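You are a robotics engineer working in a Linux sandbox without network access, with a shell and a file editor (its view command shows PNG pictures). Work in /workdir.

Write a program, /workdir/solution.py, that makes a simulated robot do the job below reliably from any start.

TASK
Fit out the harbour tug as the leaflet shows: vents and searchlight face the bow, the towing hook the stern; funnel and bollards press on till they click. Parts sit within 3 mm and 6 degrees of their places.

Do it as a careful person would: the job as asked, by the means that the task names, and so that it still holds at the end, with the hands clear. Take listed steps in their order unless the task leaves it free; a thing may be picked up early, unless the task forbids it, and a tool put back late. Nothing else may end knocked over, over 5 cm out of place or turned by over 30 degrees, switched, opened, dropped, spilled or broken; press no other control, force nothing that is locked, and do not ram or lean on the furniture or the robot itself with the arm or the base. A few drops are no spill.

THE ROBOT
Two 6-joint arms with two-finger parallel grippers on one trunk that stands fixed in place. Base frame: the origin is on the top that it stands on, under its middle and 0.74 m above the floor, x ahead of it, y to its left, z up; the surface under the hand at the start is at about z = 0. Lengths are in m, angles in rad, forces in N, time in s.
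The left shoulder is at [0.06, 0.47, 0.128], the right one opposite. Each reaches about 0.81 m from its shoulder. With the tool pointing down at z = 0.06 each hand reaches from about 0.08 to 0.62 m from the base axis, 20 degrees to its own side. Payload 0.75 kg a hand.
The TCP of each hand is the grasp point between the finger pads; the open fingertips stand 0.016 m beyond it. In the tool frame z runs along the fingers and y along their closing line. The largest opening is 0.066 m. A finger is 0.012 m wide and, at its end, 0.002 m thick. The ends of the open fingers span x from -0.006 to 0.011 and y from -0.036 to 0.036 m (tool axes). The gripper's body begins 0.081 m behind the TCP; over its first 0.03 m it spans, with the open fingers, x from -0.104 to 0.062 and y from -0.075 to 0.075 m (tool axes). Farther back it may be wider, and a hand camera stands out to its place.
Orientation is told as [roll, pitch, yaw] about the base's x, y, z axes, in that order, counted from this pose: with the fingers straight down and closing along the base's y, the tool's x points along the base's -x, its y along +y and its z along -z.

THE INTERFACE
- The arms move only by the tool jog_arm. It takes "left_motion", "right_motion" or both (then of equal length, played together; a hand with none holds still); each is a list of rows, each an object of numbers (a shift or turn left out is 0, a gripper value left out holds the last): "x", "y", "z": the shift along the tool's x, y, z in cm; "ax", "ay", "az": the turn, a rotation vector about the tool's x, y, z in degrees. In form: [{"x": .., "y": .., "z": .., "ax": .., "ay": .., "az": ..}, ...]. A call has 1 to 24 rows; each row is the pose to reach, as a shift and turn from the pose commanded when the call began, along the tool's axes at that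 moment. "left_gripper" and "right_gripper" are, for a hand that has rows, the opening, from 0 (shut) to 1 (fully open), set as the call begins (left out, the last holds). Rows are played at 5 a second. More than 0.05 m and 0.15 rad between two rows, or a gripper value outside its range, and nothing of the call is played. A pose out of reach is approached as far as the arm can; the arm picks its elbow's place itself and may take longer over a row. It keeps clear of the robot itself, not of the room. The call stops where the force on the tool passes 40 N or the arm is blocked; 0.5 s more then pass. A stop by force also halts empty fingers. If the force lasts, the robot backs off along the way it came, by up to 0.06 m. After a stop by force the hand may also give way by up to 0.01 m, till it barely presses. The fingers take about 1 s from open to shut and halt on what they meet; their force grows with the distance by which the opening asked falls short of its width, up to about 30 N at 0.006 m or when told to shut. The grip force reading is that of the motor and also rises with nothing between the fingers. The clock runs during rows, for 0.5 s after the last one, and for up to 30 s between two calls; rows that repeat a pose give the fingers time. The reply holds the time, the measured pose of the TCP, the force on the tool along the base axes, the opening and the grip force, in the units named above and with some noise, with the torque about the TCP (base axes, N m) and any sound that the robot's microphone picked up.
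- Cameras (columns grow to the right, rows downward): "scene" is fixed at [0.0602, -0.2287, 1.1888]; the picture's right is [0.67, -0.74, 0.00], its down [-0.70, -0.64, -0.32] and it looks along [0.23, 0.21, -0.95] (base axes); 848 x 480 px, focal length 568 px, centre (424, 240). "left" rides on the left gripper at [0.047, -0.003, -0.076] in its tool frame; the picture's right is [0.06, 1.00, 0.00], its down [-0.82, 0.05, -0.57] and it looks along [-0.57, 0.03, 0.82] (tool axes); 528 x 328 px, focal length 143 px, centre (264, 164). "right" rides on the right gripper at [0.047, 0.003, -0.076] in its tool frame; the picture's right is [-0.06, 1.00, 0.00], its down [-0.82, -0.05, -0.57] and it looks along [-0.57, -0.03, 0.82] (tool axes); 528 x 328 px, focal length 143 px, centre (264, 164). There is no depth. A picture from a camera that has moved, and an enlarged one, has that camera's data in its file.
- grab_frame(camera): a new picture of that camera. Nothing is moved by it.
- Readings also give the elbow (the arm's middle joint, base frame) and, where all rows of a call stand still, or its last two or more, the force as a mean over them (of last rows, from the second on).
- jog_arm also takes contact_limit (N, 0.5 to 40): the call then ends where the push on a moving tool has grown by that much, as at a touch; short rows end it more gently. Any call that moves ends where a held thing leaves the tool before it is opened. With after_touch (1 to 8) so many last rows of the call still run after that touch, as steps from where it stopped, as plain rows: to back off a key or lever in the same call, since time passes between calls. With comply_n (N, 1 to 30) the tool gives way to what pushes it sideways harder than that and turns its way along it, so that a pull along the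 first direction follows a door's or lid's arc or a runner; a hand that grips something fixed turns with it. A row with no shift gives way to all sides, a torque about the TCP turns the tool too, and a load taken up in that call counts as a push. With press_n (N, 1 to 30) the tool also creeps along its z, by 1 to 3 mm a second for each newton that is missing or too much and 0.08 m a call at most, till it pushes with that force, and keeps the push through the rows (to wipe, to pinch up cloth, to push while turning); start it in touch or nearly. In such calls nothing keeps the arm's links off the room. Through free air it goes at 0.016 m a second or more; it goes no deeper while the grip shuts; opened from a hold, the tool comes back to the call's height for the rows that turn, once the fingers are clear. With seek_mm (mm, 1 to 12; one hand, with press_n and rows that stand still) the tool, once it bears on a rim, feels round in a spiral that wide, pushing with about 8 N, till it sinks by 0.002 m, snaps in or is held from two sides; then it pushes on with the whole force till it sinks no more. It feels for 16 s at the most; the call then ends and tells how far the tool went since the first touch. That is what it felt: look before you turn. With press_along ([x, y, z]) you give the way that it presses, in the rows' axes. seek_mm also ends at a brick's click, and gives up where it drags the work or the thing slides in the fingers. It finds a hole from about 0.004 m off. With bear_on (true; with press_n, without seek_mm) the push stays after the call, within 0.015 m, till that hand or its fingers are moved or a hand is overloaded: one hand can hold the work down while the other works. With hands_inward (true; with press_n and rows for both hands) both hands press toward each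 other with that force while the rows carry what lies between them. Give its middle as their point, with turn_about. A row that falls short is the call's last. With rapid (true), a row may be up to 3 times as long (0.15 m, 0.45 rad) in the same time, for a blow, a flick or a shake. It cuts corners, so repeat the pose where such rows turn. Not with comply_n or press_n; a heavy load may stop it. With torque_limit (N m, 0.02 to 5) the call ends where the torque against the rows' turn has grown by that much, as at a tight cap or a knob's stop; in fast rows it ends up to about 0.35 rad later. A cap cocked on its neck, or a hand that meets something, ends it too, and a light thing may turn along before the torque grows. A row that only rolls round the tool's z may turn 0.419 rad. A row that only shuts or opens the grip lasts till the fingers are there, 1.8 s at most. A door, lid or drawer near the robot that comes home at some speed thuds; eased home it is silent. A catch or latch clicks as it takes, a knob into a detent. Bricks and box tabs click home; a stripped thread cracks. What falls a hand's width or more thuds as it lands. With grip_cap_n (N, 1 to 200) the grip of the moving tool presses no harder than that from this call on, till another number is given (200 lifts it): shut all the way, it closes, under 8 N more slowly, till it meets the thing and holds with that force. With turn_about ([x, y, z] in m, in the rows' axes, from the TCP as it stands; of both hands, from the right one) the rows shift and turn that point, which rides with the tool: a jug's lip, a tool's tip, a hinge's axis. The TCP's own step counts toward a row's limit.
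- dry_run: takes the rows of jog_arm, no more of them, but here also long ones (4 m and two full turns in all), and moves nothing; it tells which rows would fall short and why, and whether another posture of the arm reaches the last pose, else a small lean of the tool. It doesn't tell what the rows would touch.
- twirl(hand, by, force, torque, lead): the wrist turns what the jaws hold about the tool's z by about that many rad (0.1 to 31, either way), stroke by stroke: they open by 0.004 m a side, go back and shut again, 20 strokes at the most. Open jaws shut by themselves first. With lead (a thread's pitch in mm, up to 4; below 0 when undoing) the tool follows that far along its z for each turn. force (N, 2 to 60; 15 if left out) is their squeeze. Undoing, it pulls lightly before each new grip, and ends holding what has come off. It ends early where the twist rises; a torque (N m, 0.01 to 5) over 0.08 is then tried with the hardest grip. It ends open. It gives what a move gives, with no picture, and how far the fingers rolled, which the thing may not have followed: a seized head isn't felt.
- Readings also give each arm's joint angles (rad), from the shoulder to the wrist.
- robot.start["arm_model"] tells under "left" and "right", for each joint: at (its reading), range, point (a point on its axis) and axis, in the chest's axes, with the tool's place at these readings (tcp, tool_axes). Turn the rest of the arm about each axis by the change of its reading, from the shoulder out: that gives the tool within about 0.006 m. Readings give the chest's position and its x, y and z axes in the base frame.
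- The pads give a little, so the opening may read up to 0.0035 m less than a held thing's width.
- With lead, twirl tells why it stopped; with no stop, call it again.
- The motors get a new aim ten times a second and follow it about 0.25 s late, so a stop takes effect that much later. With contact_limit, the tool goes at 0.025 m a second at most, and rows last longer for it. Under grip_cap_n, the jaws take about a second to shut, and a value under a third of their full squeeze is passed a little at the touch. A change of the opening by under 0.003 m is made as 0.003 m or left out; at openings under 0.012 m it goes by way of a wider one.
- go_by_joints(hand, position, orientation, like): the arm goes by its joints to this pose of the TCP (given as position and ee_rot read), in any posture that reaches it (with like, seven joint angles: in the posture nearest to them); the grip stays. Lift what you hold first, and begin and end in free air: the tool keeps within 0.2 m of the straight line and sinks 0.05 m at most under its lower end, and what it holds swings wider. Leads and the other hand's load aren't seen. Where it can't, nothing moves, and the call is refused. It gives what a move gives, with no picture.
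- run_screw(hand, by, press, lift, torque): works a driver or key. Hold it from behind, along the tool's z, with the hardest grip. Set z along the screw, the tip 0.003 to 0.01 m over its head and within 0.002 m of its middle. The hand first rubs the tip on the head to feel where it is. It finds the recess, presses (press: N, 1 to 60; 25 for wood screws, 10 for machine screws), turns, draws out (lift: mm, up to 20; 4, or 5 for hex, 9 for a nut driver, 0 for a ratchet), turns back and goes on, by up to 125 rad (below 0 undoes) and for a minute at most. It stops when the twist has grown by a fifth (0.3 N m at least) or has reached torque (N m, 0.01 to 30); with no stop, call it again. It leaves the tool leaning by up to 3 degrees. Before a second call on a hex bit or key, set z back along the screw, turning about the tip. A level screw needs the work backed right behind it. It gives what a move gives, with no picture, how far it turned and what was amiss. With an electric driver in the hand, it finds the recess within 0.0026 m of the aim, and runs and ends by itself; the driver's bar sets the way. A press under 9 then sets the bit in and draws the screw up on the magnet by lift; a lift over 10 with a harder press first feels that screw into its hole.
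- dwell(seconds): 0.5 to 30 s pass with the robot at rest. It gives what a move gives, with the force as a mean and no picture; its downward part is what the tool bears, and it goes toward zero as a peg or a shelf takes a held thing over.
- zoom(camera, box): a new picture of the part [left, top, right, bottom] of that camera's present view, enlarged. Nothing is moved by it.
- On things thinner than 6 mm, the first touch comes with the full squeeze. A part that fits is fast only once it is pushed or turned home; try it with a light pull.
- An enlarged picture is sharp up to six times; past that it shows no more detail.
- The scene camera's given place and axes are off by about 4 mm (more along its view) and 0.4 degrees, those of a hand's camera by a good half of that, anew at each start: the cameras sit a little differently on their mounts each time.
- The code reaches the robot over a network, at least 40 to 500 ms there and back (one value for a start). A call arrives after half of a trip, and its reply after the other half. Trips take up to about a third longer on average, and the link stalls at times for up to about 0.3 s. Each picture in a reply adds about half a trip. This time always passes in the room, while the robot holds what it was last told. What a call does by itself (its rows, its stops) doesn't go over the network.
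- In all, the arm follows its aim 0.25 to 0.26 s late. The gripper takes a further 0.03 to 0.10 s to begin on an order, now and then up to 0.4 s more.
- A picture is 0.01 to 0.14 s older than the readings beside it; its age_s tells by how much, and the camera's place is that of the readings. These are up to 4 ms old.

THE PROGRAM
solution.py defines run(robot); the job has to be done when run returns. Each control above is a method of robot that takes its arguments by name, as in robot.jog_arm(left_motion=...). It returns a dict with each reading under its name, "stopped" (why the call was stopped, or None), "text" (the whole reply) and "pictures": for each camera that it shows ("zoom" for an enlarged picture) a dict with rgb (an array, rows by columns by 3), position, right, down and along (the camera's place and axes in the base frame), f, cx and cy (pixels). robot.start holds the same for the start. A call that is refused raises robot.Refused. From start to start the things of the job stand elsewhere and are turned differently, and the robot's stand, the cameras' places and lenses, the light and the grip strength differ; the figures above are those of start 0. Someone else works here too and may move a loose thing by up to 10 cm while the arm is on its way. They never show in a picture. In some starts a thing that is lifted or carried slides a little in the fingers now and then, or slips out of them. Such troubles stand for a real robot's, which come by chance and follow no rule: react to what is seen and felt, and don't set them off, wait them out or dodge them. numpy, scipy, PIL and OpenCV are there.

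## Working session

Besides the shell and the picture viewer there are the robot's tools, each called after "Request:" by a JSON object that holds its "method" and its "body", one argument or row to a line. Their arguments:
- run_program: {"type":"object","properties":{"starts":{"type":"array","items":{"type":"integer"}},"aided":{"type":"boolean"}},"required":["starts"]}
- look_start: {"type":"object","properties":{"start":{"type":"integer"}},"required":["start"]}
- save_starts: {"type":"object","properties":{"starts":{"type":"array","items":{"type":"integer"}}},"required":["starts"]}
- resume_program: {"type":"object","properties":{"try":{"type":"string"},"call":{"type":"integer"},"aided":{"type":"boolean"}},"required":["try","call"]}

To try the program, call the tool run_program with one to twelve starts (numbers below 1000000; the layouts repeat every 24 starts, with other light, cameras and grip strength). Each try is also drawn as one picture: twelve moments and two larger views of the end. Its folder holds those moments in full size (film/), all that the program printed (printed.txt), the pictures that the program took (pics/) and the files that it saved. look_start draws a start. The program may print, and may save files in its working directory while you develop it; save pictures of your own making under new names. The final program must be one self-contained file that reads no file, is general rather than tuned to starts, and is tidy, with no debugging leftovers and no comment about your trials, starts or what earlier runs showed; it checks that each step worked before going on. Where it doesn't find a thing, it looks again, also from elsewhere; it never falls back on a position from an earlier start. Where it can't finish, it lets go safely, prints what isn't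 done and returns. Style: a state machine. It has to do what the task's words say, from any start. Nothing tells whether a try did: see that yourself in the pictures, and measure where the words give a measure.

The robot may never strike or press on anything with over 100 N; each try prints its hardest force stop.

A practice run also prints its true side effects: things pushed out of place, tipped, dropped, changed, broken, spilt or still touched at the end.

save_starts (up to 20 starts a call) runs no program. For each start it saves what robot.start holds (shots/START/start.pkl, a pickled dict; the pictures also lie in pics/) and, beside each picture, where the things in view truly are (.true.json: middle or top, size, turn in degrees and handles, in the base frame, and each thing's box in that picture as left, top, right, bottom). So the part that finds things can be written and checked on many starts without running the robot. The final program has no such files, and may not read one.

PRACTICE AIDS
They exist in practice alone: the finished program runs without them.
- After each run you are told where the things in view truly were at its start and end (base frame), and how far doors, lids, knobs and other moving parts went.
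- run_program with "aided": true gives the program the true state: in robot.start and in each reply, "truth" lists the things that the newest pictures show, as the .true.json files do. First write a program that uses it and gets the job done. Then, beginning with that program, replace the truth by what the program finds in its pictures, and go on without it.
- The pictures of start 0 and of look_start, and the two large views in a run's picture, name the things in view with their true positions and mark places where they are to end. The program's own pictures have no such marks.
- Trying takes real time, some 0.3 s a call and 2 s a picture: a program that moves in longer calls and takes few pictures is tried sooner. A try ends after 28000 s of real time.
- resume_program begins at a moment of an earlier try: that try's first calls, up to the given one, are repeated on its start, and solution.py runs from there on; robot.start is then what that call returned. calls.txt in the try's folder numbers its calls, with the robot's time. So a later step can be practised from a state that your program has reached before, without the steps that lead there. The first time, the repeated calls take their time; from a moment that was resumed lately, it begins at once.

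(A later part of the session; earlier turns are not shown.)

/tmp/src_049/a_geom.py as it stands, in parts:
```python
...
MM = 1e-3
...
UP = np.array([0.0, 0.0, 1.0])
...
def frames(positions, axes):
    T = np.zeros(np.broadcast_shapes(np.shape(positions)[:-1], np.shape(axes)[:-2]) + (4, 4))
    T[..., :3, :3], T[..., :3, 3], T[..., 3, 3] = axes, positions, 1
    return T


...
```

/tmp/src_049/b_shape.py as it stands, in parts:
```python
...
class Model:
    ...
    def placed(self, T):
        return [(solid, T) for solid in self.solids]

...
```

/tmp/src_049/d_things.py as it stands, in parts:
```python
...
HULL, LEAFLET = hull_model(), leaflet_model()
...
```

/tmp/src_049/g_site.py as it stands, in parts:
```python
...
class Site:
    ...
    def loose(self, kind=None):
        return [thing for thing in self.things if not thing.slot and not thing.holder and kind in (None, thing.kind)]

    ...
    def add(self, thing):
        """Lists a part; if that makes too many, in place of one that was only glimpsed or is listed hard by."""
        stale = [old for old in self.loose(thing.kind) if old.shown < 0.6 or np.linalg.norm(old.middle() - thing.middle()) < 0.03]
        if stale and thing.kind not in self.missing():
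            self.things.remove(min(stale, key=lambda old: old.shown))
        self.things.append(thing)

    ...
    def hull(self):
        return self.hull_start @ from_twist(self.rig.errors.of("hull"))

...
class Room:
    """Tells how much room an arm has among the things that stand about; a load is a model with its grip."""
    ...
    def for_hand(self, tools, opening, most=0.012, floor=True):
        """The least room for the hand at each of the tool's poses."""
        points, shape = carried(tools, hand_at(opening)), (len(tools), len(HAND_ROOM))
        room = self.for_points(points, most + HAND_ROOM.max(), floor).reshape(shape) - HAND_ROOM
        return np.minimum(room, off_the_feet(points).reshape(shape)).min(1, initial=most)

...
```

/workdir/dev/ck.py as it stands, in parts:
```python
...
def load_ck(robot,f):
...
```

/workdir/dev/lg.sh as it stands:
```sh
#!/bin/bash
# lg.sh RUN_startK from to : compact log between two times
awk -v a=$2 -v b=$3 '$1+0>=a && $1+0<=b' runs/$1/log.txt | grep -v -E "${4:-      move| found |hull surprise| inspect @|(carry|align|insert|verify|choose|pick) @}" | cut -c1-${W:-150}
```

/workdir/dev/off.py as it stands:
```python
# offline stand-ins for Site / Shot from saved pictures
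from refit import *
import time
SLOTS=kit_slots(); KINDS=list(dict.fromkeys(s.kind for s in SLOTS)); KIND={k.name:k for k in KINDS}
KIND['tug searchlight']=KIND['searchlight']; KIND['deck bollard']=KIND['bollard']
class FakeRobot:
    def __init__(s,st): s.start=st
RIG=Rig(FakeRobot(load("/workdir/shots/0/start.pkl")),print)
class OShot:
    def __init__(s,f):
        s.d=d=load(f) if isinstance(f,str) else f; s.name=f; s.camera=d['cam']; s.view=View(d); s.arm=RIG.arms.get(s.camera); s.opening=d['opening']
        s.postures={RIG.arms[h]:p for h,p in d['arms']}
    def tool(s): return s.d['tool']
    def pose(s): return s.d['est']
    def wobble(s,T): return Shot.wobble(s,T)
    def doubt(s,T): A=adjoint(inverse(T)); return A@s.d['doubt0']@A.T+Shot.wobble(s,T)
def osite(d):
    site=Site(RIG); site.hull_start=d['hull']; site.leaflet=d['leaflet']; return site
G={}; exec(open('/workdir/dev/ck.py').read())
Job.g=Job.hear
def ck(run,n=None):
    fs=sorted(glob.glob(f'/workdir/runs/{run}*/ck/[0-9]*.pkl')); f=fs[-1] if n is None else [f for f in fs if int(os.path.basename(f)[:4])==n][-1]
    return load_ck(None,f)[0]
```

Request:
{"method": "run_program", "body": {
  "starts": [3009,3033,3057,3081,3014,3038,3062,3086,3022,3046,3070,3094]
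}}

```text
start 3009: the program ran to its end; ended at 1200 s after 890 calls; force stops 0; side effects: none; picture: runs/050_start3009/film.png
truly, at the start (base frame, m): ballast weight middle [0.233, -0.091, 0.011], turned -155.0 degrees; drive motor middle [0.397, 0.235, 0.014], turned -105.0 degrees; battery pack middle [0.189, 0.028, 0.013], turned 9.0 degrees; radio receiver middle [0.122, -0.064, 0.011], turned -125.0 degrees; engine casing middle [0.368, 0.398, 0.023], turned -41.0 degrees; cowl vent middle [0.498, 0.075, 0.021], turned 110.0 degrees; cowl vent middle [0.184, 0.128, 0.021], turned 65.0 degrees; deckhouse middle [0.425, -0.357, 0.025], turned -4.0 degrees; wheelhouse middle [0.265, 0.132, 0.02], turned -19.0 degrees; wheelhouse roof middle [0.07, -0.236, 0.01], turned 145.0 degrees; tug searchlight middle [0.324, -0.34, 0.013], turned -78.0 degrees; mast middle [0.44, -0.288, 0.065], turned -69.0 degrees; anchor winch middle [0.236, -0.251, 0.015], turned 91.0 degrees; towing post middle [0.485, -0.103, 0.014], turned 162.0 degrees; lifeboat middle [0.269, 0.322, 0.013], turned 7.0 degrees; funnel middle [0.223, 0.395, 0.016], turned 127.0 degrees
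truly, at the end (base frame, m): engine casing middle [0.369, 0.058, 0.087], turned -90.0 degrees; cowl vent middle [0.352, 0.082, 0.121], turned -90.0 degrees; cowl vent middle [0.387, 0.082, 0.121], turned -90.0 degrees; deckhouse middle [0.37, -0.043, 0.089], turned -90.0 degrees; wheelhouse middle [0.37, -0.059, 0.126], turned -90.0 degrees; wheelhouse roof middle [0.37, -0.059, 0.15], turned -90.0 degrees; tug searchlight middle [0.369, -0.059, 0.164], turned -89.0 degrees; mast middle [0.37, -0.11, 0.143], turned 90.0 degrees; anchor winch middle [0.37, -0.155, 0.093], turned 90.0 degrees; towing post middle [0.37, 0.124, 0.092], turned -90.0 degrees; lifeboat middle [0.37, 0.175, 0.091], turned 90.0 degrees; funnel middle [0.369, 0.038, 0.131], turned -178.0 degrees; deck bollard middle [0.33, -0.122, 0.089], turned -27.0 degrees; deck bollard middle [0.41, -0.122, 0.089], turned -119.0 degrees; deck bollard middle [0.333, 0.165, 0.089], turned 4.0 degrees; deck bollard middle [0.407, 0.165, 0.089], turned 168.0 degrees
The tug is fitted out.
fitted 20 time 1200.3 real 1365 cpu 115

start 3033: the program ran to its end; ended at 1548 s after 867 calls; force stops 0; side effects: none; picture: runs/050_start3033/film.png
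truly, at the start (base frame, m): ballast weight middle [0.233, -0.092, 0.011], turned -155.0 degrees; drive motor middle [0.397, 0.235, 0.014], turned -105.0 degrees; battery pack middle [0.189, 0.028, 0.013], turned 9.0 degrees; radio receiver middle [0.122, -0.064, 0.011], turned -125.0 degrees; engine casing middle [0.369, 0.398, 0.023], turned -41.0 degrees; cowl vent middle [0.498, 0.075, 0.021], turned 110.0 degrees; cowl vent middle [0.185, 0.128, 0.021], turned 65.0 degrees; deckhouse middle [0.425, -0.357, 0.025], turned -4.0 degrees; wheelhouse middle [0.265, 0.132, 0.02], turned -19.0 degrees; wheelhouse roof middle [0.069, -0.236, 0.01], turned 145.0 degrees; tug searchlight middle [0.324, -0.34, 0.013], turned -78.0 degrees; mast middle [0.439, -0.288, 0.065], turned -69.0 degrees; anchor winch middle [0.236, -0.252, 0.015], turned 91.0 degrees; towing post middle [0.485, -0.103, 0.014], turned 162.0 degrees; lifeboat middle [0.269, 0.322, 0.013], turned 7.0 degrees; funnel middle [0.223, 0.395, 0.016], turned 127.0 degrees
truly, at the end (base frame, m): engine casing middle [0.37, 0.058, 0.087], turned -90.0 degrees; cowl vent middle [0.351, 0.082, 0.121], turned -92.0 degrees; cowl vent middle [0.388, 0.082, 0.121], turned -90.0 degrees; deckhouse middle [0.37, -0.042, 0.089], turned -90.0 degrees; wheelhouse middle [0.37, -0.058, 0.126], turned -90.0 degrees; wheelhouse roof middle [0.37, -0.059, 0.15], turned 90.0 degrees; tug searchlight middle [0.371, -0.059, 0.164], turned -90.0 degrees; mast middle [0.37, -0.11, 0.143], turned 90.0 degrees; anchor winch middle [0.37, -0.155, 0.093], turned 91.0 degrees; towing post middle [0.37, 0.124, 0.092], turned -88.0 degrees; lifeboat middle [0.37, 0.175, 0.091], turned 90.0 degrees; funnel middle [0.37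, 0.038, 0.131], turned -141.0 degrees; deck bollard middle [0.33, -0.122, 0.089], turned -46.0 degrees; deck bollard middle [0.41, -0.122, 0.089], turned -169.0 degrees; deck bollard middle [0.333, 0.165, 0.089], turned -19.0 degrees; deck bollard middle [0.407, 0.165, 0.089], turned -152.0 degrees
The tug is fitted out.
fitted 20 time 1547.9 real 1619 cpu 104

start 3057: the program ran to its end; ended at 1103 s after 861 calls; force stops 0; side effects: none; picture: runs/050_start3057/film.png
truly, at the start (base frame, m): ballast weight middle [0.233, -0.092, 0.011], turned -155.0 degrees; battery pack middle [0.189, 0.028, 0.013], turned 9.0 degrees; radio receiver middle [0.122, -0.064, 0.011], turned -125.0 degrees; engine casing middle [0.369, 0.398, 0.023], turned -41.0 degrees; cowl vent middle [0.498, 0.075, 0.021], turned 110.0 degrees; cowl vent middle [0.185, 0.128, 0.021], turned 65.0 degrees; deckhouse middle [0.425, -0.357, 0.025], turned -4.0 degrees; wheelhouse middle [0.265, 0.132, 0.02], turned -19.0 degrees; wheelhouse roof middle [0.069, -0.236, 0.01], turned 145.0 degrees; tug searchlight middle [0.324, -0.34, 0.013], turned -78.0 degrees; mast middle [0.439, -0.288, 0.065], turned -69.0 degrees; anchor winch middle [0.236, -0.252, 0.015], turned 91.0 degrees; towing post middle [0.485, -0.103, 0.014], turned 162.0 degrees; lifeboat middle [0.269, 0.322, 0.013], turned 7.0 degrees; funnel middle [0.223, 0.395, 0.016], turned 127.0 degrees; deck bollard middle [0.296, -0.188, 0.008], turned -33.0 degrees
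truly, at the end (base frame, m): drive motor middle [0.37, 0.08, 0.078], turned -90.0 degrees; engine casing middle [0.37, 0.059, 0.087], turned -90.0 degrees; cowl vent middle [0.388, 0.082, 0.121], turned -90.0 degrees; cowl vent middle [0.352, 0.082, 0.121], turned -90.0 degrees; deckhouse middle [0.37, -0.043, 0.089], turned -90.0 degrees; wheelhouse middle [0.37, -0.059, 0.126], turned -90.0 degrees; wheelhouse roof middle [0.37, -0.059, 0.15], turned 90.0 degrees; tug searchlight middle [0.37, -0.06, 0.164], turned -90.0 degrees; mast middle [0.37, -0.11, 0.143], turned -90.0 degrees; anchor winch middle [0.37, -0.155, 0.093], turned -89.0 degrees; towing post middle [0.37, 0.124, 0.092], turned -90.0 degrees; lifeboat middle [0.37, 0.175, 0.091], turned 90.0 degrees; funnel middle [0.37, 0.039, 0.131], turned -148.0 degrees; deck bollard middle [0.41, -0.122, 0.089], turned 161.0 degrees; deck bollard middle [0.333, 0.165, 0.089], turned 28.0 degrees; deck bollard middle [0.407, 0.165, 0.089], turned -159.0 degrees
The tug is fitted out.
fitted 20 time 1102.5 real 1327 cpu 99

start 3081: the program ran to its end; ended at 1168 s after 902 calls; force stops 0; side effects: none; picture: runs/050_start3081/film.png
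truly, at the start (base frame, m): ballast weight middle [0.233, -0.092, 0.011], turned -155.0 degrees; drive motor middle [0.397, 0.235, 0.014], turned -105.0 degrees; battery pack middle [0.189, 0.028, 0.013], turned 9.0 degrees; radio receiver middle [0.122, -0.064, 0.011], turned -125.0 degrees; engine casing middle [0.369, 0.398, 0.023], turned -41.0 degrees; cowl vent middle [0.498, 0.075, 0.021], turned 110.0 degrees; cowl vent middle [0.185, 0.128, 0.021], turned 65.0 degrees; deckhouse middle [0.425, -0.357, 0.025], turned -4.0 degrees; wheelhouse middle [0.265, 0.132, 0.02], turned -19.0 degrees; wheelhouse roof middle [0.069, -0.236, 0.01], turned 145.0 degrees; tug searchlight middle [0.324, -0.34, 0.013], turned -78.0 degrees; mast middle [0.439, -0.288, 0.065], turned -69.0 degrees; anchor winch middle [0.236, -0.252, 0.015], turned 91.0 degrees; towing post middle [0.485, -0.103, 0.014], turned 162.0 degrees; lifeboat middle [0.269, 0.322, 0.013], turned 7.0 degrees; funnel middle [0.223, 0.395, 0.016], turned 127.0 degrees
truly, at the end (base frame, m): ballast weight middle [0.37, 0.037, 0.075], turned -90.0 degrees; drive motor middle [0.37, 0.079, 0.078], turned 90.0 degrees; battery pack middle [0.37, -0.021, 0.077], turned -90.0 degrees; engine casing middle [0.37, 0.058, 0.087], turned -90.0 degrees; cowl vent middle [0.388, 0.081, 0.121], turned -90.0 degrees; cowl vent middle [0.352, 0.081, 0.121], turned -90.0 degrees; deckhouse middle [0.37, -0.043, 0.089], turned -90.0 degrees; wheelhouse middle [0.37, -0.06, 0.126], turned -90.0 degrees; wheelhouse roof middle [0.37, -0.059, 0.15], turned -90.0 degrees; tug searchlight middle [0.37, -0.06, 0.164], turned -90.0 degrees; mast middle [0.37, -0.11, 0.143], turned -90.0 degrees; anchor winch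 middle [0.37, -0.155, 0.093], turned 90.0 degrees; towing post middle [0.37, 0.124, 0.092], turned -92.0 degrees; lifeboat middle [0.37, 0.175, 0.091], turned -90.0 degrees; funnel middle [0.37, 0.038, 0.131], turned -172.0 degrees; deck bollard middle [0.41, -0.122, 0.089], turned 161.0 degrees
The tug is fitted out.
fitted 20 time 1167.8 real 1367 cpu 104

start 3014: the program ran to its end; ended at 1127 s after 853 calls; force stops 0; side effects: none; picture: runs/050_start3014/film.png
truly, at the start (base frame, m): ballast weight middle [0.245, 0.342, 0.011], turned 33.0 degrees; drive motor middle [0.247, 0.157, 0.014], turned 3.0 degrees; battery pack middle [0.295, -0.201, 0.013], turned 86.0 degrees; radio receiver middle [0.15, -0.05, 0.011], turned 81.0 degrees; engine casing middle [0.121, 0.302, 0.023], turned 97.0 degrees; cowl vent middle [0.441, 0.233, 0.021], turned 131.0 degrees; cowl vent middle [0.15, 0.183, 0.021], turned 39.0 degrees; deckhouse middle [0.273, -0.337, 0.025], turned 89.0 degrees; wheelhouse middle [0.26, 0.057, 0.02], turned -132.0 degrees; wheelhouse roof middle [0.64, -0.238, 0.01], turned -129.0 degrees; tug searchlight middle [0.086, -0.081, 0.013], turned -22.0 degrees; mast middle [0.472, -0.3, 0.065], turned -97.0 degrees; anchor winch middle [0.0, -0.207, 0.015], turned -63.0 degrees; towing post middle [0.314, 0.249, 0.014], turned 126.0 degrees; lifeboat middle [0.484, 0.125, 0.013], turned 97.0 degrees; funnel middle [0.476, -0.121, 0.016], turned -165.0 degrees
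truly, at the end (base frame, m): ballast weight middle [0.37, -0.012, 0.075], turned 90.0 degrees; drive motor middle [0.37, 0.03, 0.078], turned 90.0 degrees; engine casing middle [0.37, 0.009, 0.087], turned -90.0 degrees; cowl vent middle [0.388, 0.033, 0.121], turned -90.0 degrees; cowl vent middle [0.352, 0.033, 0.121], turned -90.0 degrees; deckhouse middle [0.37, -0.092, 0.089], turned -90.0 degrees; wheelhouse middle [0.37, -0.108, 0.126], turned -90.0 degrees; wheelhouse roof middle [0.37, -0.108, 0.15], turned -91.0 degrees; tug searchlight middle [0.37, -0.108, 0.164], turned -91.0 degrees; mast middle [0.37, -0.16, 0.143], turned 90.0 degrees; anchor winch middle [0.37, -0.205, 0.093], turned 90.0 degrees; towing post middle [0.37, 0.074, 0.092], turned -90.0 degrees; lifeboat middle [0.37, 0.125, 0.091], turned 90.0 degrees; funnel middle [0.37, -0.011, 0.131], turned -140.0 degrees; deck bollard middle [0.41, -0.172, 0.089], turned -158.0 degrees; deck bollard middle [0.33, -0.172, 0.089], turned -4.0 degrees
The tug is fitted out.
fitted 20 time 1127.4 real 1386 cpu 142

start 3038: the program ran to its end; ended at 1127 s after 864 calls; force stops 0; side effects: none; picture: runs/050_start3038/film.png
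truly, at the start (base frame, m): ballast weight middle [0.245, 0.342, 0.011], turned 33.0 degrees; drive motor middle [0.247, 0.157, 0.014], turned 3.0 degrees; battery pack middle [0.295, -0.201, 0.013], turned 86.0 degrees; radio receiver middle [0.15, -0.05, 0.011], turned 81.0 degrees; engine casing middle [0.121, 0.302, 0.023], turned 97.0 degrees; cowl vent middle [0.441, 0.233, 0.021], turned 131.0 degrees; cowl vent middle [0.15, 0.183, 0.021], turned 39.0 degrees; deckhouse middle [0.273, -0.337, 0.025], turned 89.0 degrees; wheelhouse middle [0.26, 0.057, 0.02], turned -132.0 degrees; wheelhouse roof middle [0.64, -0.238, 0.01], turned -129.0 degrees; tug searchlight middle [0.086, -0.081, 0.013], turned -22.0 degrees; mast middle [0.472, -0.3, 0.065], turned -97.0 degrees; anchor winch middle [0.0, -0.207, 0.015], turned -63.0 degrees; towing post middle [0.314, 0.249, 0.014], turned 126.0 degrees; lifeboat middle [0.484, 0.125, 0.013], turned 97.0 degrees; funnel middle [0.476, -0.121, 0.016], turned -165.0 degrees
truly, at the end (base frame, m): ballast weight middle [0.37, -0.013, 0.075], turned -90.0 degrees; drive motor middle [0.37, 0.03, 0.078], turned 90.0 degrees; engine casing middle [0.37, 0.009, 0.087], turned -90.0 degrees; cowl vent middle [0.352, 0.033, 0.121], turned -90.0 degrees; cowl vent middle [0.388, 0.032, 0.121], turned -91.0 degrees; deckhouse middle [0.37, -0.093, 0.089], turned -90.0 degrees; wheelhouse middle [0.37, -0.108, 0.126], turned -90.0 degrees; wheelhouse roof middle [0.37, -0.108, 0.15], turned -90.0 degrees; tug searchlight middle [0.37, -0.108, 0.164], turned -90.0 degrees; mast middle [0.37, -0.16, 0.143], turned -90.0 degrees; anchor winch middle [0.37, -0.205, 0.093], turned 90.0 degrees; towing post middle [0.37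, 0.074, 0.092], turned -90.0 degrees; lifeboat middle [0.37, 0.125, 0.091], turned -90.0 degrees; funnel middle [0.37, -0.011, 0.131], turned -139.0 degrees; deck bollard middle [0.41, -0.172, 0.089], turned -165.0 degrees; deck bollard middle [0.33, -0.172, 0.089], turned -27.0 degrees
The tug is fitted out.
fitted 20 time 1126.9 real 1329 cpu 119

start 3062: the program ran to its end; ended at 1144 s after 813 calls; force stops 0; side effects: none; picture: runs/050_start3062/film.png
truly, at the start (base frame, m): ballast weight middle [0.245, 0.342, 0.011], turned 33.0 degrees; drive motor middle [0.247, 0.157, 0.014], turned 3.0 degrees; battery pack middle [0.295, -0.201, 0.013], turned 86.0 degrees; radio receiver middle [0.15, -0.05, 0.011], turned 81.0 degrees; engine casing middle [0.121, 0.302, 0.023], turned 97.0 degrees; cowl vent middle [0.441, 0.233, 0.021], turned 131.0 degrees; cowl vent middle [0.15, 0.183, 0.021], turned 39.0 degrees; deckhouse middle [0.273, -0.337, 0.025], turned 89.0 degrees; wheelhouse middle [0.26, 0.057, 0.02], turned -132.0 degrees; wheelhouse roof middle [0.64, -0.238, 0.01], turned -129.0 degrees; tug searchlight middle [0.086, -0.081, 0.013], turned -22.0 degrees; mast middle [0.472, -0.3, 0.065], turned -97.0 degrees; anchor winch middle [0.0, -0.207, 0.015], turned -63.0 degrees; towing post middle [0.314, 0.249, 0.014], turned 126.0 degrees; lifeboat middle [0.484, 0.125, 0.013], turned 97.0 degrees; funnel middle [0.476, -0.121, 0.016], turned -165.0 degrees
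truly, at the end (base frame, m): drive motor middle [0.37, 0.03, 0.078], turned 90.0 degrees; battery pack middle [0.37, -0.072, 0.077], turned -90.0 degrees; radio receiver middle [0.37, -0.114, 0.075], turned -90.0 degrees; engine casing middle [0.37, 0.009, 0.087], turned -90.0 degrees; cowl vent middle [0.352, 0.033, 0.121], turned -91.0 degrees; cowl vent middle [0.388, 0.032, 0.121], turned -90.0 degrees; deckhouse middle [0.37, -0.093, 0.089], turned -90.0 degrees; wheelhouse middle [0.37, -0.108, 0.126], turned -90.0 degrees; wheelhouse roof middle [0.37, -0.108, 0.15], turned -90.0 degrees; tug searchlight middle [0.37, -0.108, 0.164], turned -90.0 degrees; mast middle [0.37, -0.16, 0.143], turned 91.0 degrees; anchor winch middle [0.37, -0.205, 0.093], turned -90.0 degrees; towing post middle [0.37, 0.074, 0.092], turned -90.0 degrees; lifeboat middle [0.37, 0.125, 0.091], turned -90.0 degrees; funnel middle [0.37, -0.011, 0.131], turned -137.0 degrees; deck bollard middle [0.41, -0.172, 0.089], turned -170.0 degrees
The tug is fitted out.
fitted 20 time 1143.9 real 1339 cpu 107

start 3086: the program ran to its end; ended at 1093 s after 810 calls; force stops 0; side effects: none; picture: runs/050_start3086/film.png
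truly, at the start (base frame, m): ballast weight middle [0.245, 0.342, 0.011], turned 33.0 degrees; drive motor middle [0.247, 0.157, 0.014], turned 3.0 degrees; battery pack middle [0.295, -0.201, 0.013], turned 86.0 degrees; radio receiver middle [0.15, -0.05, 0.011], turned 81.0 degrees; engine casing middle [0.121, 0.302, 0.023], turned 97.0 degrees; cowl vent middle [0.441, 0.233, 0.021], turned 131.0 degrees; cowl vent middle [0.15, 0.183, 0.021], turned 39.0 degrees; deckhouse middle [0.273, -0.337, 0.025], turned 89.0 degrees; wheelhouse middle [0.26, 0.057, 0.02], turned -132.0 degrees; wheelhouse roof middle [0.64, -0.238, 0.01], turned -129.0 degrees; tug searchlight middle [0.086, -0.081, 0.013], turned -22.0 degrees; mast middle [0.472, -0.3, 0.065], turned -97.0 degrees; anchor winch middle [0.0, -0.207, 0.015], turned -63.0 degrees; towing post middle [0.314, 0.249, 0.014], turned 126.0 degrees; lifeboat middle [0.484, 0.125, 0.013], turned 97.0 degrees; funnel middle [0.476, -0.121, 0.016], turned -165.0 degrees
truly, at the end (base frame, m): ballast weight middle [0.37, -0.012, 0.075], turned -90.0 degrees; drive motor middle [0.37, 0.029, 0.078], turned -90.0 degrees; radio receiver middle [0.37, -0.114, 0.075], turned 90.0 degrees; engine casing middle [0.37, 0.008, 0.087], turned -90.0 degrees; cowl vent middle [0.388, 0.032, 0.121], turned -90.0 degrees; cowl vent middle [0.352, 0.032, 0.121], turned -90.0 degrees; deckhouse middle [0.37, -0.092, 0.089], turned -90.0 degrees; wheelhouse middle [0.37, -0.108, 0.126], turned -90.0 degrees; wheelhouse roof middle [0.37, -0.108, 0.15], turned -90.0 degrees; tug searchlight middle [0.37, -0.108, 0.164], turned -92.0 degrees; mast middle [0.37, -0.16, 0.143], turned -90.0 degrees; anchor winch middle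 [0.37, -0.205, 0.093], turned 90.0 degrees; towing post middle [0.37, 0.074, 0.092], turned -89.0 degrees; lifeboat middle [0.37, 0.125, 0.091], turned -90.0 degrees; funnel middle [0.37, -0.012, 0.131], turned -172.0 degrees; deck bollard middle [0.41, -0.172, 0.089], turned -176.0 degrees
The tug is fitted out.
fitted 20 time 1092.7 real 1296 cpu 139

start 3022: the program ran to its end; ended at 1114 s after 849 calls; force stops 0; side effects: none; picture: runs/050_start3022/film.png
truly, at the start (base frame, m): ballast weight middle [0.342, 0.27, 0.011], turned 122.0 degrees; drive motor middle [0.273, -0.01, 0.014], turned 177.0 degrees; battery pack middle [0.091, -0.245, 0.013], turned 52.0 degrees; radio receiver middle [0.205, -0.154, 0.011], turned 60.0 degrees; engine casing middle [0.349, 0.41, 0.023], turned 98.0 degrees; cowl vent middle [0.282, 0.287, 0.021], turned 173.0 degrees; cowl vent middle [0.293, 0.107, 0.021], turned -68.0 degrees; deckhouse middle [0.594, -0.337, 0.025], turned 15.0 degrees; wheelhouse middle [0.189, -0.094, 0.02], turned 83.0 degrees; wheelhouse roof middle [0.353, -0.314, 0.01], turned 84.0 degrees; tug searchlight middle [0.05, -0.303, 0.013], turned -167.0 degrees; mast middle [0.467, -0.171, 0.065], turned -13.0 degrees; anchor winch middle [0.332, -0.245, 0.015], turned -122.0 degrees; towing post middle [0.204, 0.154, 0.014], turned -82.0 degrees; lifeboat middle [0.472, 0.3, 0.013], turned 79.0 degrees; funnel middle [0.475, 0.155, 0.016], turned 67.0 degrees
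truly, at the end (base frame, m): drive motor middle [0.37, 0.08, 0.078], turned -90.0 degrees; radio receiver middle [0.37, -0.064, 0.075], turned -90.0 degrees; engine casing middle [0.37, 0.059, 0.087], turned -90.0 degrees; cowl vent middle [0.388, 0.082, 0.121], turned -89.0 degrees; cowl vent middle [0.352, 0.082, 0.121], turned -90.0 degrees; deckhouse middle [0.37, -0.043, 0.089], turned -90.0 degrees; wheelhouse middle [0.37, -0.059, 0.126], turned 90.0 degrees; wheelhouse roof middle [0.37, -0.058, 0.15], turned 89.0 degrees; tug searchlight middle [0.37, -0.059, 0.164], turned -91.0 degrees; mast middle [0.37, -0.11, 0.143], turned 89.0 degrees; anchor winch middle [0.37, -0.155, 0.093], turned -89.0 degrees; towing post middle [0.37, 0.124, 0.092], turned -90.0 degrees; lifeboat middle [0.37, 0.175, 0.091], turned -90.0 degrees; funnel middle [0.37, 0.039, 0.131], turned -148.0 degrees; deck bollard middle [0.333, 0.165, 0.089], turned 25.0 degrees; deck bollard middle [0.33, -0.122, 0.089], turned -29.0 degrees
The tug is fitted out.
fitted 20 time 1113.8 real 1450 cpu 195

start 3046: the program ran to its end; ended at 1040 s after 787 calls; force stops 0; side effects: none; picture: runs/050_start3046/film.png
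truly, at the start (base frame, m): ballast weight middle [0.342, 0.27, 0.011], turned 122.0 degrees; drive motor middle [0.273, -0.01, 0.014], turned 177.0 degrees; battery pack middle [0.091, -0.245, 0.013], turned 52.0 degrees; radio receiver middle [0.205, -0.154, 0.011], turned 60.0 degrees; engine casing middle [0.349, 0.41, 0.023], turned 98.0 degrees; cowl vent middle [0.282, 0.287, 0.021], turned 173.0 degrees; cowl vent middle [0.293, 0.107, 0.021], turned -68.0 degrees; deckhouse middle [0.594, -0.337, 0.025], turned 15.0 degrees; wheelhouse middle [0.189, -0.094, 0.02], turned 83.0 degrees; wheelhouse roof middle [0.353, -0.314, 0.01], turned 84.0 degrees; tug searchlight middle [0.05, -0.303, 0.013], turned -167.0 degrees; mast middle [0.467, -0.171, 0.065], turned -13.0 degrees; anchor winch middle [0.332, -0.245, 0.015], turned -122.0 degrees; towing post middle [0.204, 0.154, 0.014], turned -82.0 degrees; lifeboat middle [0.472, 0.3, 0.013], turned 79.0 degrees; funnel middle [0.475, 0.155, 0.016], turned 67.0 degrees
truly, at the end (base frame, m): ballast weight middle [0.37, 0.038, 0.075], turned 90.0 degrees; battery pack middle [0.37, -0.021, 0.077], turned -90.0 degrees; engine casing middle [0.37, 0.058, 0.087], turned -90.0 degrees; cowl vent middle [0.388, 0.081, 0.121], turned -90.0 degrees; cowl vent middle [0.352, 0.082, 0.121], turned -90.0 degrees; deckhouse middle [0.369, -0.043, 0.089], turned -90.0 degrees; wheelhouse middle [0.369, -0.059, 0.126], turned -90.0 degrees; wheelhouse roof middle [0.37, -0.058, 0.15], turned 90.0 degrees; tug searchlight middle [0.37, -0.059, 0.164], turned -91.0 degrees; mast middle [0.37, -0.11, 0.143], turned -90.0 degrees; anchor winch middle [0.37, -0.155, 0.093], turned -90.0 degrees; towing post middle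 [0.37, 0.124, 0.092], turned -90.0 degrees; lifeboat middle [0.37, 0.175, 0.091], turned -90.0 degrees; funnel middle [0.37, 0.038, 0.131], turned -130.0 degrees; deck bollard middle [0.333, 0.165, 0.089], turned 2.0 degrees; deck bollard middle [0.41, -0.122, 0.089], turned 153.0 degrees
The tug is fitted out.
fitted 20 time 1039.6 real 1278 cpu 154

start 3070: the program ran to its end; ended at 1462 s after 904 calls; force stops 0; side effects: none; picture: runs/050_start3070/film.png
truly, at the start (base frame, m): ballast weight middle [0.342, 0.27, 0.011], turned 122.0 degrees; drive motor middle [0.273, -0.01, 0.014], turned 177.0 degrees; battery pack middle [0.091, -0.245, 0.013], turned 52.0 degrees; radio receiver middle [0.205, -0.154, 0.011], turned 60.0 degrees; engine casing middle [0.349, 0.41, 0.023], turned 98.0 degrees; cowl vent middle [0.282, 0.287, 0.021], turned 173.0 degrees; cowl vent middle [0.293, 0.107, 0.021], turned -68.0 degrees; deckhouse middle [0.594, -0.337, 0.025], turned 15.0 degrees; wheelhouse middle [0.189, -0.094, 0.02], turned 83.0 degrees; wheelhouse roof middle [0.353, -0.314, 0.01], turned 84.0 degrees; tug searchlight middle [0.05, -0.303, 0.013], turned -167.0 degrees; mast middle [0.467, -0.171, 0.065], turned -13.0 degrees; anchor winch middle [0.332, -0.245, 0.015], turned -122.0 degrees; towing post middle [0.204, 0.154, 0.014], turned -82.0 degrees; lifeboat middle [0.472, 0.3, 0.013], turned 79.0 degrees; funnel middle [0.475, 0.155, 0.016], turned 67.0 degrees
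truly, at the end (base frame, m): ballast weight middle [0.37, 0.038, 0.075], turned -90.0 degrees; drive motor middle [0.37, 0.08, 0.078], turned -90.0 degrees; battery pack middle [0.37, -0.022, 0.077], turned -90.0 degrees; radio receiver middle [0.37, -0.064, 0.075], turned -90.0 degrees; engine casing middle [0.37, 0.058, 0.087], turned -90.0 degrees; cowl vent middle [0.388, 0.081, 0.121], turned -90.0 degrees; cowl vent middle [0.351, 0.082, 0.121], turned -90.0 degrees; deckhouse middle [0.37, -0.043, 0.089], turned -90.0 degrees; wheelhouse middle [0.37, -0.059, 0.126], turned 90.0 degrees; wheelhouse roof middle [0.369, -0.058, 0.15], turned 90.0 degrees; tug searchlight middle [0.369, -0.059, 0.164], turned -90.0 degrees; mast middle [0.37, -0.11, 0.143], turned -90.0 degrees; anchor winch middle [0.37, -0.155, 0.093], turned -90.0 degrees; towing post middle [0.37, 0.124, 0.092], turned -90.0 degrees; lifeboat middle [0.37, 0.175, 0.091], turned 90.0 degrees; funnel middle [0.369, 0.038, 0.131], turned -144.0 degrees
The tug is fitted out.
fitted 20 time 1461.3 real 1727 cpu 182

start 3094: the program ran to its end; ended at 1200 s after 829 calls; force stops 0; side effects: none; picture: runs/050_start3094/film.png
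truly, at the start (base frame, m): ballast weight middle [0.342, 0.27, 0.011], turned 122.0 degrees; drive motor middle [0.273, -0.01, 0.014], turned 177.0 degrees; battery pack middle [0.091, -0.245, 0.013], turned 52.0 degrees; radio receiver middle [0.205, -0.154, 0.011], turned 60.0 degrees; engine casing middle [0.349, 0.41, 0.023], turned 98.0 degrees; cowl vent middle [0.282, 0.287, 0.021], turned 173.0 degrees; cowl vent middle [0.293, 0.107, 0.021], turned -68.0 degrees; deckhouse middle [0.594, -0.337, 0.025], turned 15.0 degrees; wheelhouse middle [0.189, -0.094, 0.02], turned 83.0 degrees; wheelhouse roof middle [0.353, -0.314, 0.01], turned 84.0 degrees; tug searchlight middle [0.05, -0.303, 0.013], turned -167.0 degrees; mast middle [0.467, -0.171, 0.065], turned -13.0 degrees; anchor winch middle [0.332, -0.245, 0.015], turned -122.0 degrees; towing post middle [0.204, 0.154, 0.014], turned -82.0 degrees; lifeboat middle [0.472, 0.3, 0.013], turned 79.0 degrees; funnel middle [0.475, 0.155, 0.016], turned 67.0 degrees
truly, at the end (base frame, m): drive motor middle [0.37, 0.08, 0.078], turned -90.0 degrees; radio receiver middle [0.37, -0.063, 0.075], turned -90.0 degrees; engine casing middle [0.37, 0.059, 0.087], turned -90.0 degrees; cowl vent middle [0.387, 0.082, 0.121], turned -90.0 degrees; cowl vent middle [0.352, 0.081, 0.121], turned -89.0 degrees; deckhouse middle [0.37, -0.043, 0.089], turned -90.0 degrees; wheelhouse middle [0.37, -0.059, 0.126], turned -90.0 degrees; wheelhouse roof middle [0.37, -0.059, 0.15], turned 90.0 degrees; tug searchlight middle [0.37, -0.06, 0.164], turned -91.0 degrees; mast middle [0.37, -0.11, 0.143], turned -90.0 degrees; anchor winch middle [0.37, -0.155, 0.093], turned -90.0 degrees; towing post middle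 [0.37, 0.124, 0.092], turned -90.0 degrees; lifeboat middle [0.37, 0.175, 0.091], turned 90.0 degrees; funnel middle [0.37, 0.039, 0.131], turned -133.0 degrees; deck bollard middle [0.41, -0.122, 0.089], turned -176.0 degrees; deck bollard middle [0.407, 0.165, 0.089], turned 155.0 degrees
The tug is fitted out.
fitted 20 time 1199.8 real 1485 cpu 191
```

```bash
cd /workdir && for r in runs/050_*; do echo $r; cut -c1-120 $r/events.txt | head -12; echo; done
```

```text
runs/050_start3009
266s TROUBLE pick bollard the way leaves the arm's reach
856s look_about cowl vent

runs/050_start3014


runs/050_start3022
1100s    #311 seated False mast sup0.67 n222 tint0.72 sh1.00 s194 [-2.  -1.6 -0.5  0.1 -0.1 -1.2] v [-539.]

runs/050_start3033
1108s look_about cowl vent

runs/050_start3038


runs/050_start3046


runs/050_start3057
119s look_about drive motor

runs/050_start3062


runs/050_start3070


runs/050_start3081
217s    grasp False radio receiver w 0.0 of 22.0
221s look_about radio receiver
328s    grasp False bollard w 0.0 of 12.0
331s look_about bollard

runs/050_start3086


runs/050_start3094
```

```bash
cd /workdir && W=150 dev/lg.sh 050_start3009 235 300 'ground|bear|hull surprise|inspect|#.*grip'; echo; W=150 dev/lg.sh 050_start3009 835 890 'move |ground|bear|hull surprise|inspect|#.*grip' | head -24; echo; W=150 dev/lg.sh 050_start3081 205 232 'move |ground|bear|hull surprise|inspect|#.*grip';  W=150 dev/lg.sh 050_start3081 295 360 'ground|bear|hull surprise|inspect|#.*grip'
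```

```text
 245.7 verify @192
 245.7    #92 seated True battery pack sup0.67 n301 tint0.44 sh1.00 s75 [ 0.4 -0.1 -0.1 -0.4 -0.4  0.2] v [-446.]
 245.7 choose @194
 245.7 review @194
 247.6 verify @195
 247.6    #94 seated True radio receiver sup0.81 n313 tint0.43 sh1.00 s99 [ 0.3 -0.1 -0.1  0.7 -0.5 -0.2] v [-399.]
 247.6 choose @197
 247.6 plan_move @197
 247.6 approach @197 bollard left w12 [31d o9 c10.6 sk16|33d o7 c4.8] stage [462.  30.   8.]
 265.6    #95 confirm bollard sup0.69 n138 tint0.53 sh1.00 s52 [ 1.8 -1.8  0.2 -0.1  0.  -0.1]
 265.6 pick @201
 265.6 EVENT TROUBLE pick bollard the way leaves the arm's reach
 265.6 recover @201
 265.6 choose @201
 265.6 plan_move @201
 265.6 approach @201 bollard left w12 [31d o12 c10.6 sk16|33d o7 c5.7] stage [464.  28.   8.]
 277.2    #96 confirm bollard sup0.62 n138 tint0.61 sh1.00 s53 [-0.2  1.  -0.6  0.3 -0.   1. ]
 277.2 pick @204
 278.4       move [-0.2 -0.9  1.5  0.2 -0.  -0.4]  
 279.6       move [ 0.2  0.8 -3.8  0.1  0.6 -0.2]  
 280.7       move [ 5.9  3.3  3.3 -0.  -0.6  0.4]  
 281.5       move [ 5.8  3.6  3.  -0.6 -0.7  0.7]  
 282.4       move [ 5.5  3.6  3.1 -0.5 -0.5  0.6]  
 286.0    grasp True bollard w 13.8 of 12.0
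 287.4       move [ 0.6 -1.8  1.8  0.3 -0.   0.1]  
 287.4 carry @212
 298.4 align @215
 298.4 set_down @217
 299.8       move [ 0.  -0.1  1.7 -0.   0.1 -0.3]  

 837.0    PLAY cowl vent [-1.2  1.5 -0.6] [ 0.2 -0.1 -0.8]
 842.6 verify @616
 842.6    #193 seated True cowl vent sup0.78 n208 tint0.78 sh1.00 s81 [-0.3  0.6 -0.5  0.3  0.2  1. ] v [-183. -216. -185.]
 842.6 choose @619
 842.6 approach @619 cowl vent left w13 [11d o24 c4.7 sk16|8d o14 c1.2] seat [494.  76.  22.]
 856.4    #194 confirm cowl vent sup0.25 n184 tint0.12 sh1.00 s-39 [ 0.6  8.7 -0.2 -0.3  0.   1.1]
 856.4 look_about @622
 856.4 EVENT look_about cowl vent
 856.4    #196 found cowl vent [483.  97.   7.] up0.1 sh1.00 False
 856.4 search_deck @624
 860.8    #198 found cowl vent [484.  97.   7.] up0.1 sh1.00 True
 860.8 choose @627
 860.8 approach @627 cowl vent left w9 [9d o17 c3.2 sk8|4d o22 c0.3] stage [484.  97.   7.]
 881.8    #199 confirm cowl vent sup0.83 n126 tint0.32 sh1.00 s58 [ 0.2 -0.5  0.2 -0.1 -0.1 -0.3]
 881.8 pick @630
 889.5    grasp True cowl vent w 8.7 of 9.4

 209.3    #80 confirm radio receiver sup0.84 n158 tint0.87 sh1.00 s124 [ 1.1 -4.3 -1.5  0.1 -0.1  0.5]
 209.3 pick @162
 217.3 EVENT    grasp False radio receiver w 0.0 of 22.0
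 220.9 look_about @169
 220.9 EVENT look_about radio receiver
 220.9    #82 found radio receiver [ 109. -118.   10.] up1.0 sh1.00 True
 220.9 search_deck @172
 220.9 choose @172
 220.9 approach @172 radio receiver right w22 [0d o14 c0.0 sk0|0d o14 c0.0] seat [ 109. -118.   11.]
 223.0    #84 confirm radio receiver sup0.85 n156 tint0.88 sh1.00 s127 [ 0.5  0.5 -1.9  0.3 -0.3 -0.1]
 223.0 pick @174
 230.5    grasp True radio receiver w 20.9 of 22.0
 231.5 carry @180
 297.8 align @223
 297.8 set_down @225
 299.1       move [ 0.6 -0.6  0.2  0.1  0.1 -0.2]  
 300.3       move [ 0.6 -0.1  0.2 -0.2  0.1  0. ] push 1 [3.7, -10.8, 11.8]
 301.1       move [ 0.6 -0.2 -0.  -0.1 -0.1  0.1] push 0 [5.0, -16.4, -3.7]
 303.6       move [-1.4 -0.7 -0.8 -0.2 -0.  -0. ]  
 304.4       move [-1.   0.1 -0.2  0.  -0.  -0.1]  
 305.6       move [ 0.7  0.1 -1.4  0.3 -0.  -0. ]  
 305.6 choose @232
 305.6 plan_move @232
 305.6 approach @232 bollard left w12 [40d o10 c10.8 sk14|38d o15 c2.6] stage [464.  30.   7.]
 317.0    #101 confirm bollard sup0.70 n132 tint0.52 sh1.00 s49 [-0.1 -0.7  0.9 -0.1 -0.  -0.1]
 317.0 approach @235 bollard left w12 [40d o10 c8.6 sk14|38d o15 c2.6] stage [464.  29.   8.]
 318.5    #102 confirm bollard sup0.74 n141 tint0.53 sh1.00 s57 [-0.   0.3 -0.5  0.   0.   0.2]
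 318.5 pick @237
 320.0       move [ 1.1  0.  -1.   0.2  0.3  0.2]  
 321.3       move [-1.5  1.4 -4.5  0.3  0.3  0. ]  
 322.1       move [ 2.9  1.9  3.5 -0.  -0.1  0.5]  
 322.9       move [ 3.3  1.6  3.4 -0.3 -0.1  0.5]  
 323.7       move [ 3.6  1.5  3.3 -0.4 -0.1  0.6]  
 324.7       move [ 2.1 -1.4  4.2 -0.3 -0.5  0. ]  
 328.2 EVENT    grasp False bollard w 0.0 of 12.0
 331.2       move [-0.4  0.1 -2.   0.3 -0.  -0. ]  
 331.2 look_about @247
 331.2 EVENT look_about bollard
 331.2    #105 found bollard [464.  29.   7.] up0.0 sh1.00 False
 331.2 search_deck @250
 343.5    #107 found bollard [463.  31.   7.] up-0.0 sh1.00 True
 343.5 choose @254
 343.5 plan_move @254
 343.5 approach @254 bollard left w12 [33d o7 c8.9 sk0|30d o15 c2.1] stage [463.  31.   7.]
 358.0    #108 confirm bollard sup0.78 n142 tint0.58 sh1.00 s66 [ 0.4 -1.4  0.8 -0.1 -0.   0. ]
 358.0 pick @257
 359.2       move [-0.6 -1.  -1.4  0.  -0.1 -0.1]  
```

```bash
cd /workdir && cat > dev/w10.py <<'E'
from off import *
for run in sorted(glob.glob('/workdir/runs/05*_start*'))+sorted(glob.glob('/workdir/runs/049*')):
    seen=set()
    for f in sorted(glob.glob(run+'/ck/*_align.pkl')):
        job=load_ck(None,f)[0]; m=job.move; take=m.take; site=job.site
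        key=tuple(take.tool[:3,3].round(4))
        if key in seen: continue
        seen.add(key)
        tools=frames(take.tool[:3,3]+np.r_[np.linspace(0*UP,take.empty,8),np.linspace(0*UP,take.loaded[0],4),np.array(take.loaded)],take.tool[:3,:3])
        rs=[(Room(o.model.placed(o.pose)).for_hand(tools,take.opening,0.02,floor=False).min()/MM,o.kind.name) for o in site.loose()]
        h=Room(HULL.placed(site.hull())).for_hand(tools,take.opening,0.02,floor=False).min()/MM
        if rs and min(rs)[0]<6 or h<3: print(os.path.basename(run),os.path.basename(f)[:4],m.thing.kind.name,(take.tool[:2,3]/MM).round(),round(take.cost,1),'hull',round(h,1),[(round(float(r),1),n) for r,n in sorted(rs)[:1]])
E
time python3 dev/w10.py; grep -n "berth" src/*.py | cut -c1-180
```

```text
050_start3009 0215 bollard [469.  39.] 10.6 hull 0.4 [(-0.5, 'cowl vent')]
050_start3009 0269 deckhouse [ 468. -358.] 1.5 hull 20.0 [(2.5, 'mast')]
050_start3009 0387 bollard [ 288. -187.] 2.4 hull 2.6 [(20.0, 'anchor winch')]
050_start3014 0233 bollard [465.  24.] 9.2 hull 2.4 [(5.2, 'lifeboat')]
050_start3014 0352 bollard [136.  83.] 4.4 hull 20.0 [(0.7, 'wheelhouse')]
050_start3022 0213 radio receiver [ 210. -147.] 0.0 hull 19.9 [(6.0, 'wheelhouse')]
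050_start3022 0274 bollard [468. -47.] 9.1 hull -1.2 [(20.0, 'anchor winch')]
050_start3022 0454 bollard [ 321. -187.] 5.9 hull 2.9 [(12.4, 'wheelhouse')]
050_start3022 0638 cowl vent [291. 110.] 4.5 hull 2.7 [(20.0, 'funnel')]
050_start3022 0748 searchlight [  54. -300.] 1.5 hull 3.7 [(3.7, 'mast')]
050_start3033 0222 bollard [469.  38.] 9.2 hull -0.5 [(-0.8, 'cowl vent')]
050_start3033 0266 deckhouse [ 468. -359.] 3.5 hull 20.0 [(0.4, 'mast')]
050_start3033 0618 cowl vent [492.  87.] 2.5 hull 2.9 [(20.0, 'funnel')]
050_start3038 0280 bollard [466.  23.] 9.9 hull -0.8 [(5.3, 'lifeboat')]
050_start3046 0221 bollard [467. -48.] 14.5 hull -0.7 [(0.7, 'mast')]
050_start3046 0326 bollard [ 321. -188.] 5.5 hull 2.0 [(13.7, 'wheelhouse')]
050_start3046 0582 cowl vent [291. 111.] 4.1 hull 2.4 [(20.0, 'funnel')]
050_start3046 0705 searchlight [  54. -300.] 1.4 hull 3.9 [(3.9, 'mast')]
050_start3057 0251 bollard [470.  33.] 8.6 hull 2.2 [(20.0, 'anchor winch')]
050_start3057 0291 deckhouse [ 467. -358.] 2.1 hull 20.0 [(2.1, 'mast')]
050_start3057 0334 bollard [ 131. -149.] 3.4 hull 20.0 [(5.9, 'anchor winch')]
050_start3062 0236 bollard [465.  22.] 12.4 hull -0.3 [(5.5, 'lifeboat')]
050_start3062 0304 bollard [135.  80.] 4.1 hull 20.0 [(1.4, 'wheelhouse')]
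050_start3070 0254 bollard [465. -48.] 6.8 hull 2.4 [(20.0, 'anchor winch')]
050_start3070 0657 cowl vent [291. 111.] 3.7 hull 2.9 [(20.0, 'funnel')]
050_start3070 0817 searchlight [  54. -301.] 1.6 hull 5.5 [(5.5, 'mast')]
050_start3081 0223 cowl vent [495.  81.] 2.6 hull 2.7 [(20.0, 'anchor winch')]
050_start3081 0264 bollard [468.  33.] 8.2 hull 1.3 [(20.0, 'anchor winch')]
050_start3081 0315 deckhouse [ 464. -357.] 1.7 hull 20.0 [(4.8, 'mast')]
050_start3086 0237 bollard [465.  24.] 12.5 hull 0.8 [(5.9, 'lifeboat')]
050_start3086 0310 bollard [135.  77.] 2.8 hull 20.0 [(3.2, 'wheelhouse')]
050_start3094 0259 bollard [472. -46.] 9.0 hull 1.3 [(20.0, 'anchor winch')]
050_start3094 0611 cowl vent [292. 111.] 3.7 hull 2.9 [(20.0, 'funnel')]
050_start3094 0747 searchlight [  56. -300.] 1.6 hull 5.4 [(5.4, 'mast')]
049_start3037 0300 bollard [458. -26.] 12.1 hull -0.8 [(20.0, 'anchor winch')]
049_start3061 0310 bollard [455. -27.] 12.6 hull -1.0 [(-1.1, 'towing post')]
049_start3085 0315 bollard [458. -27.] 12.2 hull -0.7 [(20.0, 'anchor winch')]
049_start3109 0283 bollard [456. -28.] 13.5 hull -4.9 [(1.5, 'towing post')]
049_start3133 0327 bollard [455. -27.] 12.5 hull -1.0 [(20.0, 'anchor winch')]
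src/b_shape.py:27:    The arms keep away from it by a berth (mm) more than from other bodies."""
src/b_shape.py:29:    def __init__(self, rings, colour=None, radius=0.0, place=None, crease=0.6, seams=(), berth=0.0):
src/b_shape.py:33:        self.colour, self.radius, self.berth, self.corners = colour, radius * MM, berth * MM, rings.reshape(-1, 3)
src/b_shape.py:91:    def __init__(self, placed, with_berths=False):
src/b_shape.py:94:            normals, corners, berth = solid.normals @ T[:3, :3].T, apply(T, solid.corners), solid.berth * with_berths
src/b_shape.py:95:            self.planes.append(np.c_[normals, solid.offsets + berth + normals @ T[:3, 3]].astype(np.float32))
src/b_shape.py:96:            low.append(corners.min(0) - solid.radius - berth)
src/b_shape.py:97:            high.append(corners.max(0) + solid.radius + berth)
src/d_things.py:133:    slim = {"sides": 12, "crease": 0, "berth": 6}
src/g_site.py:246:        self.cover = Cover(solids, with_berths=True)
real	0m53.672s
user	0m58.863s
sys	0m0.551s
```

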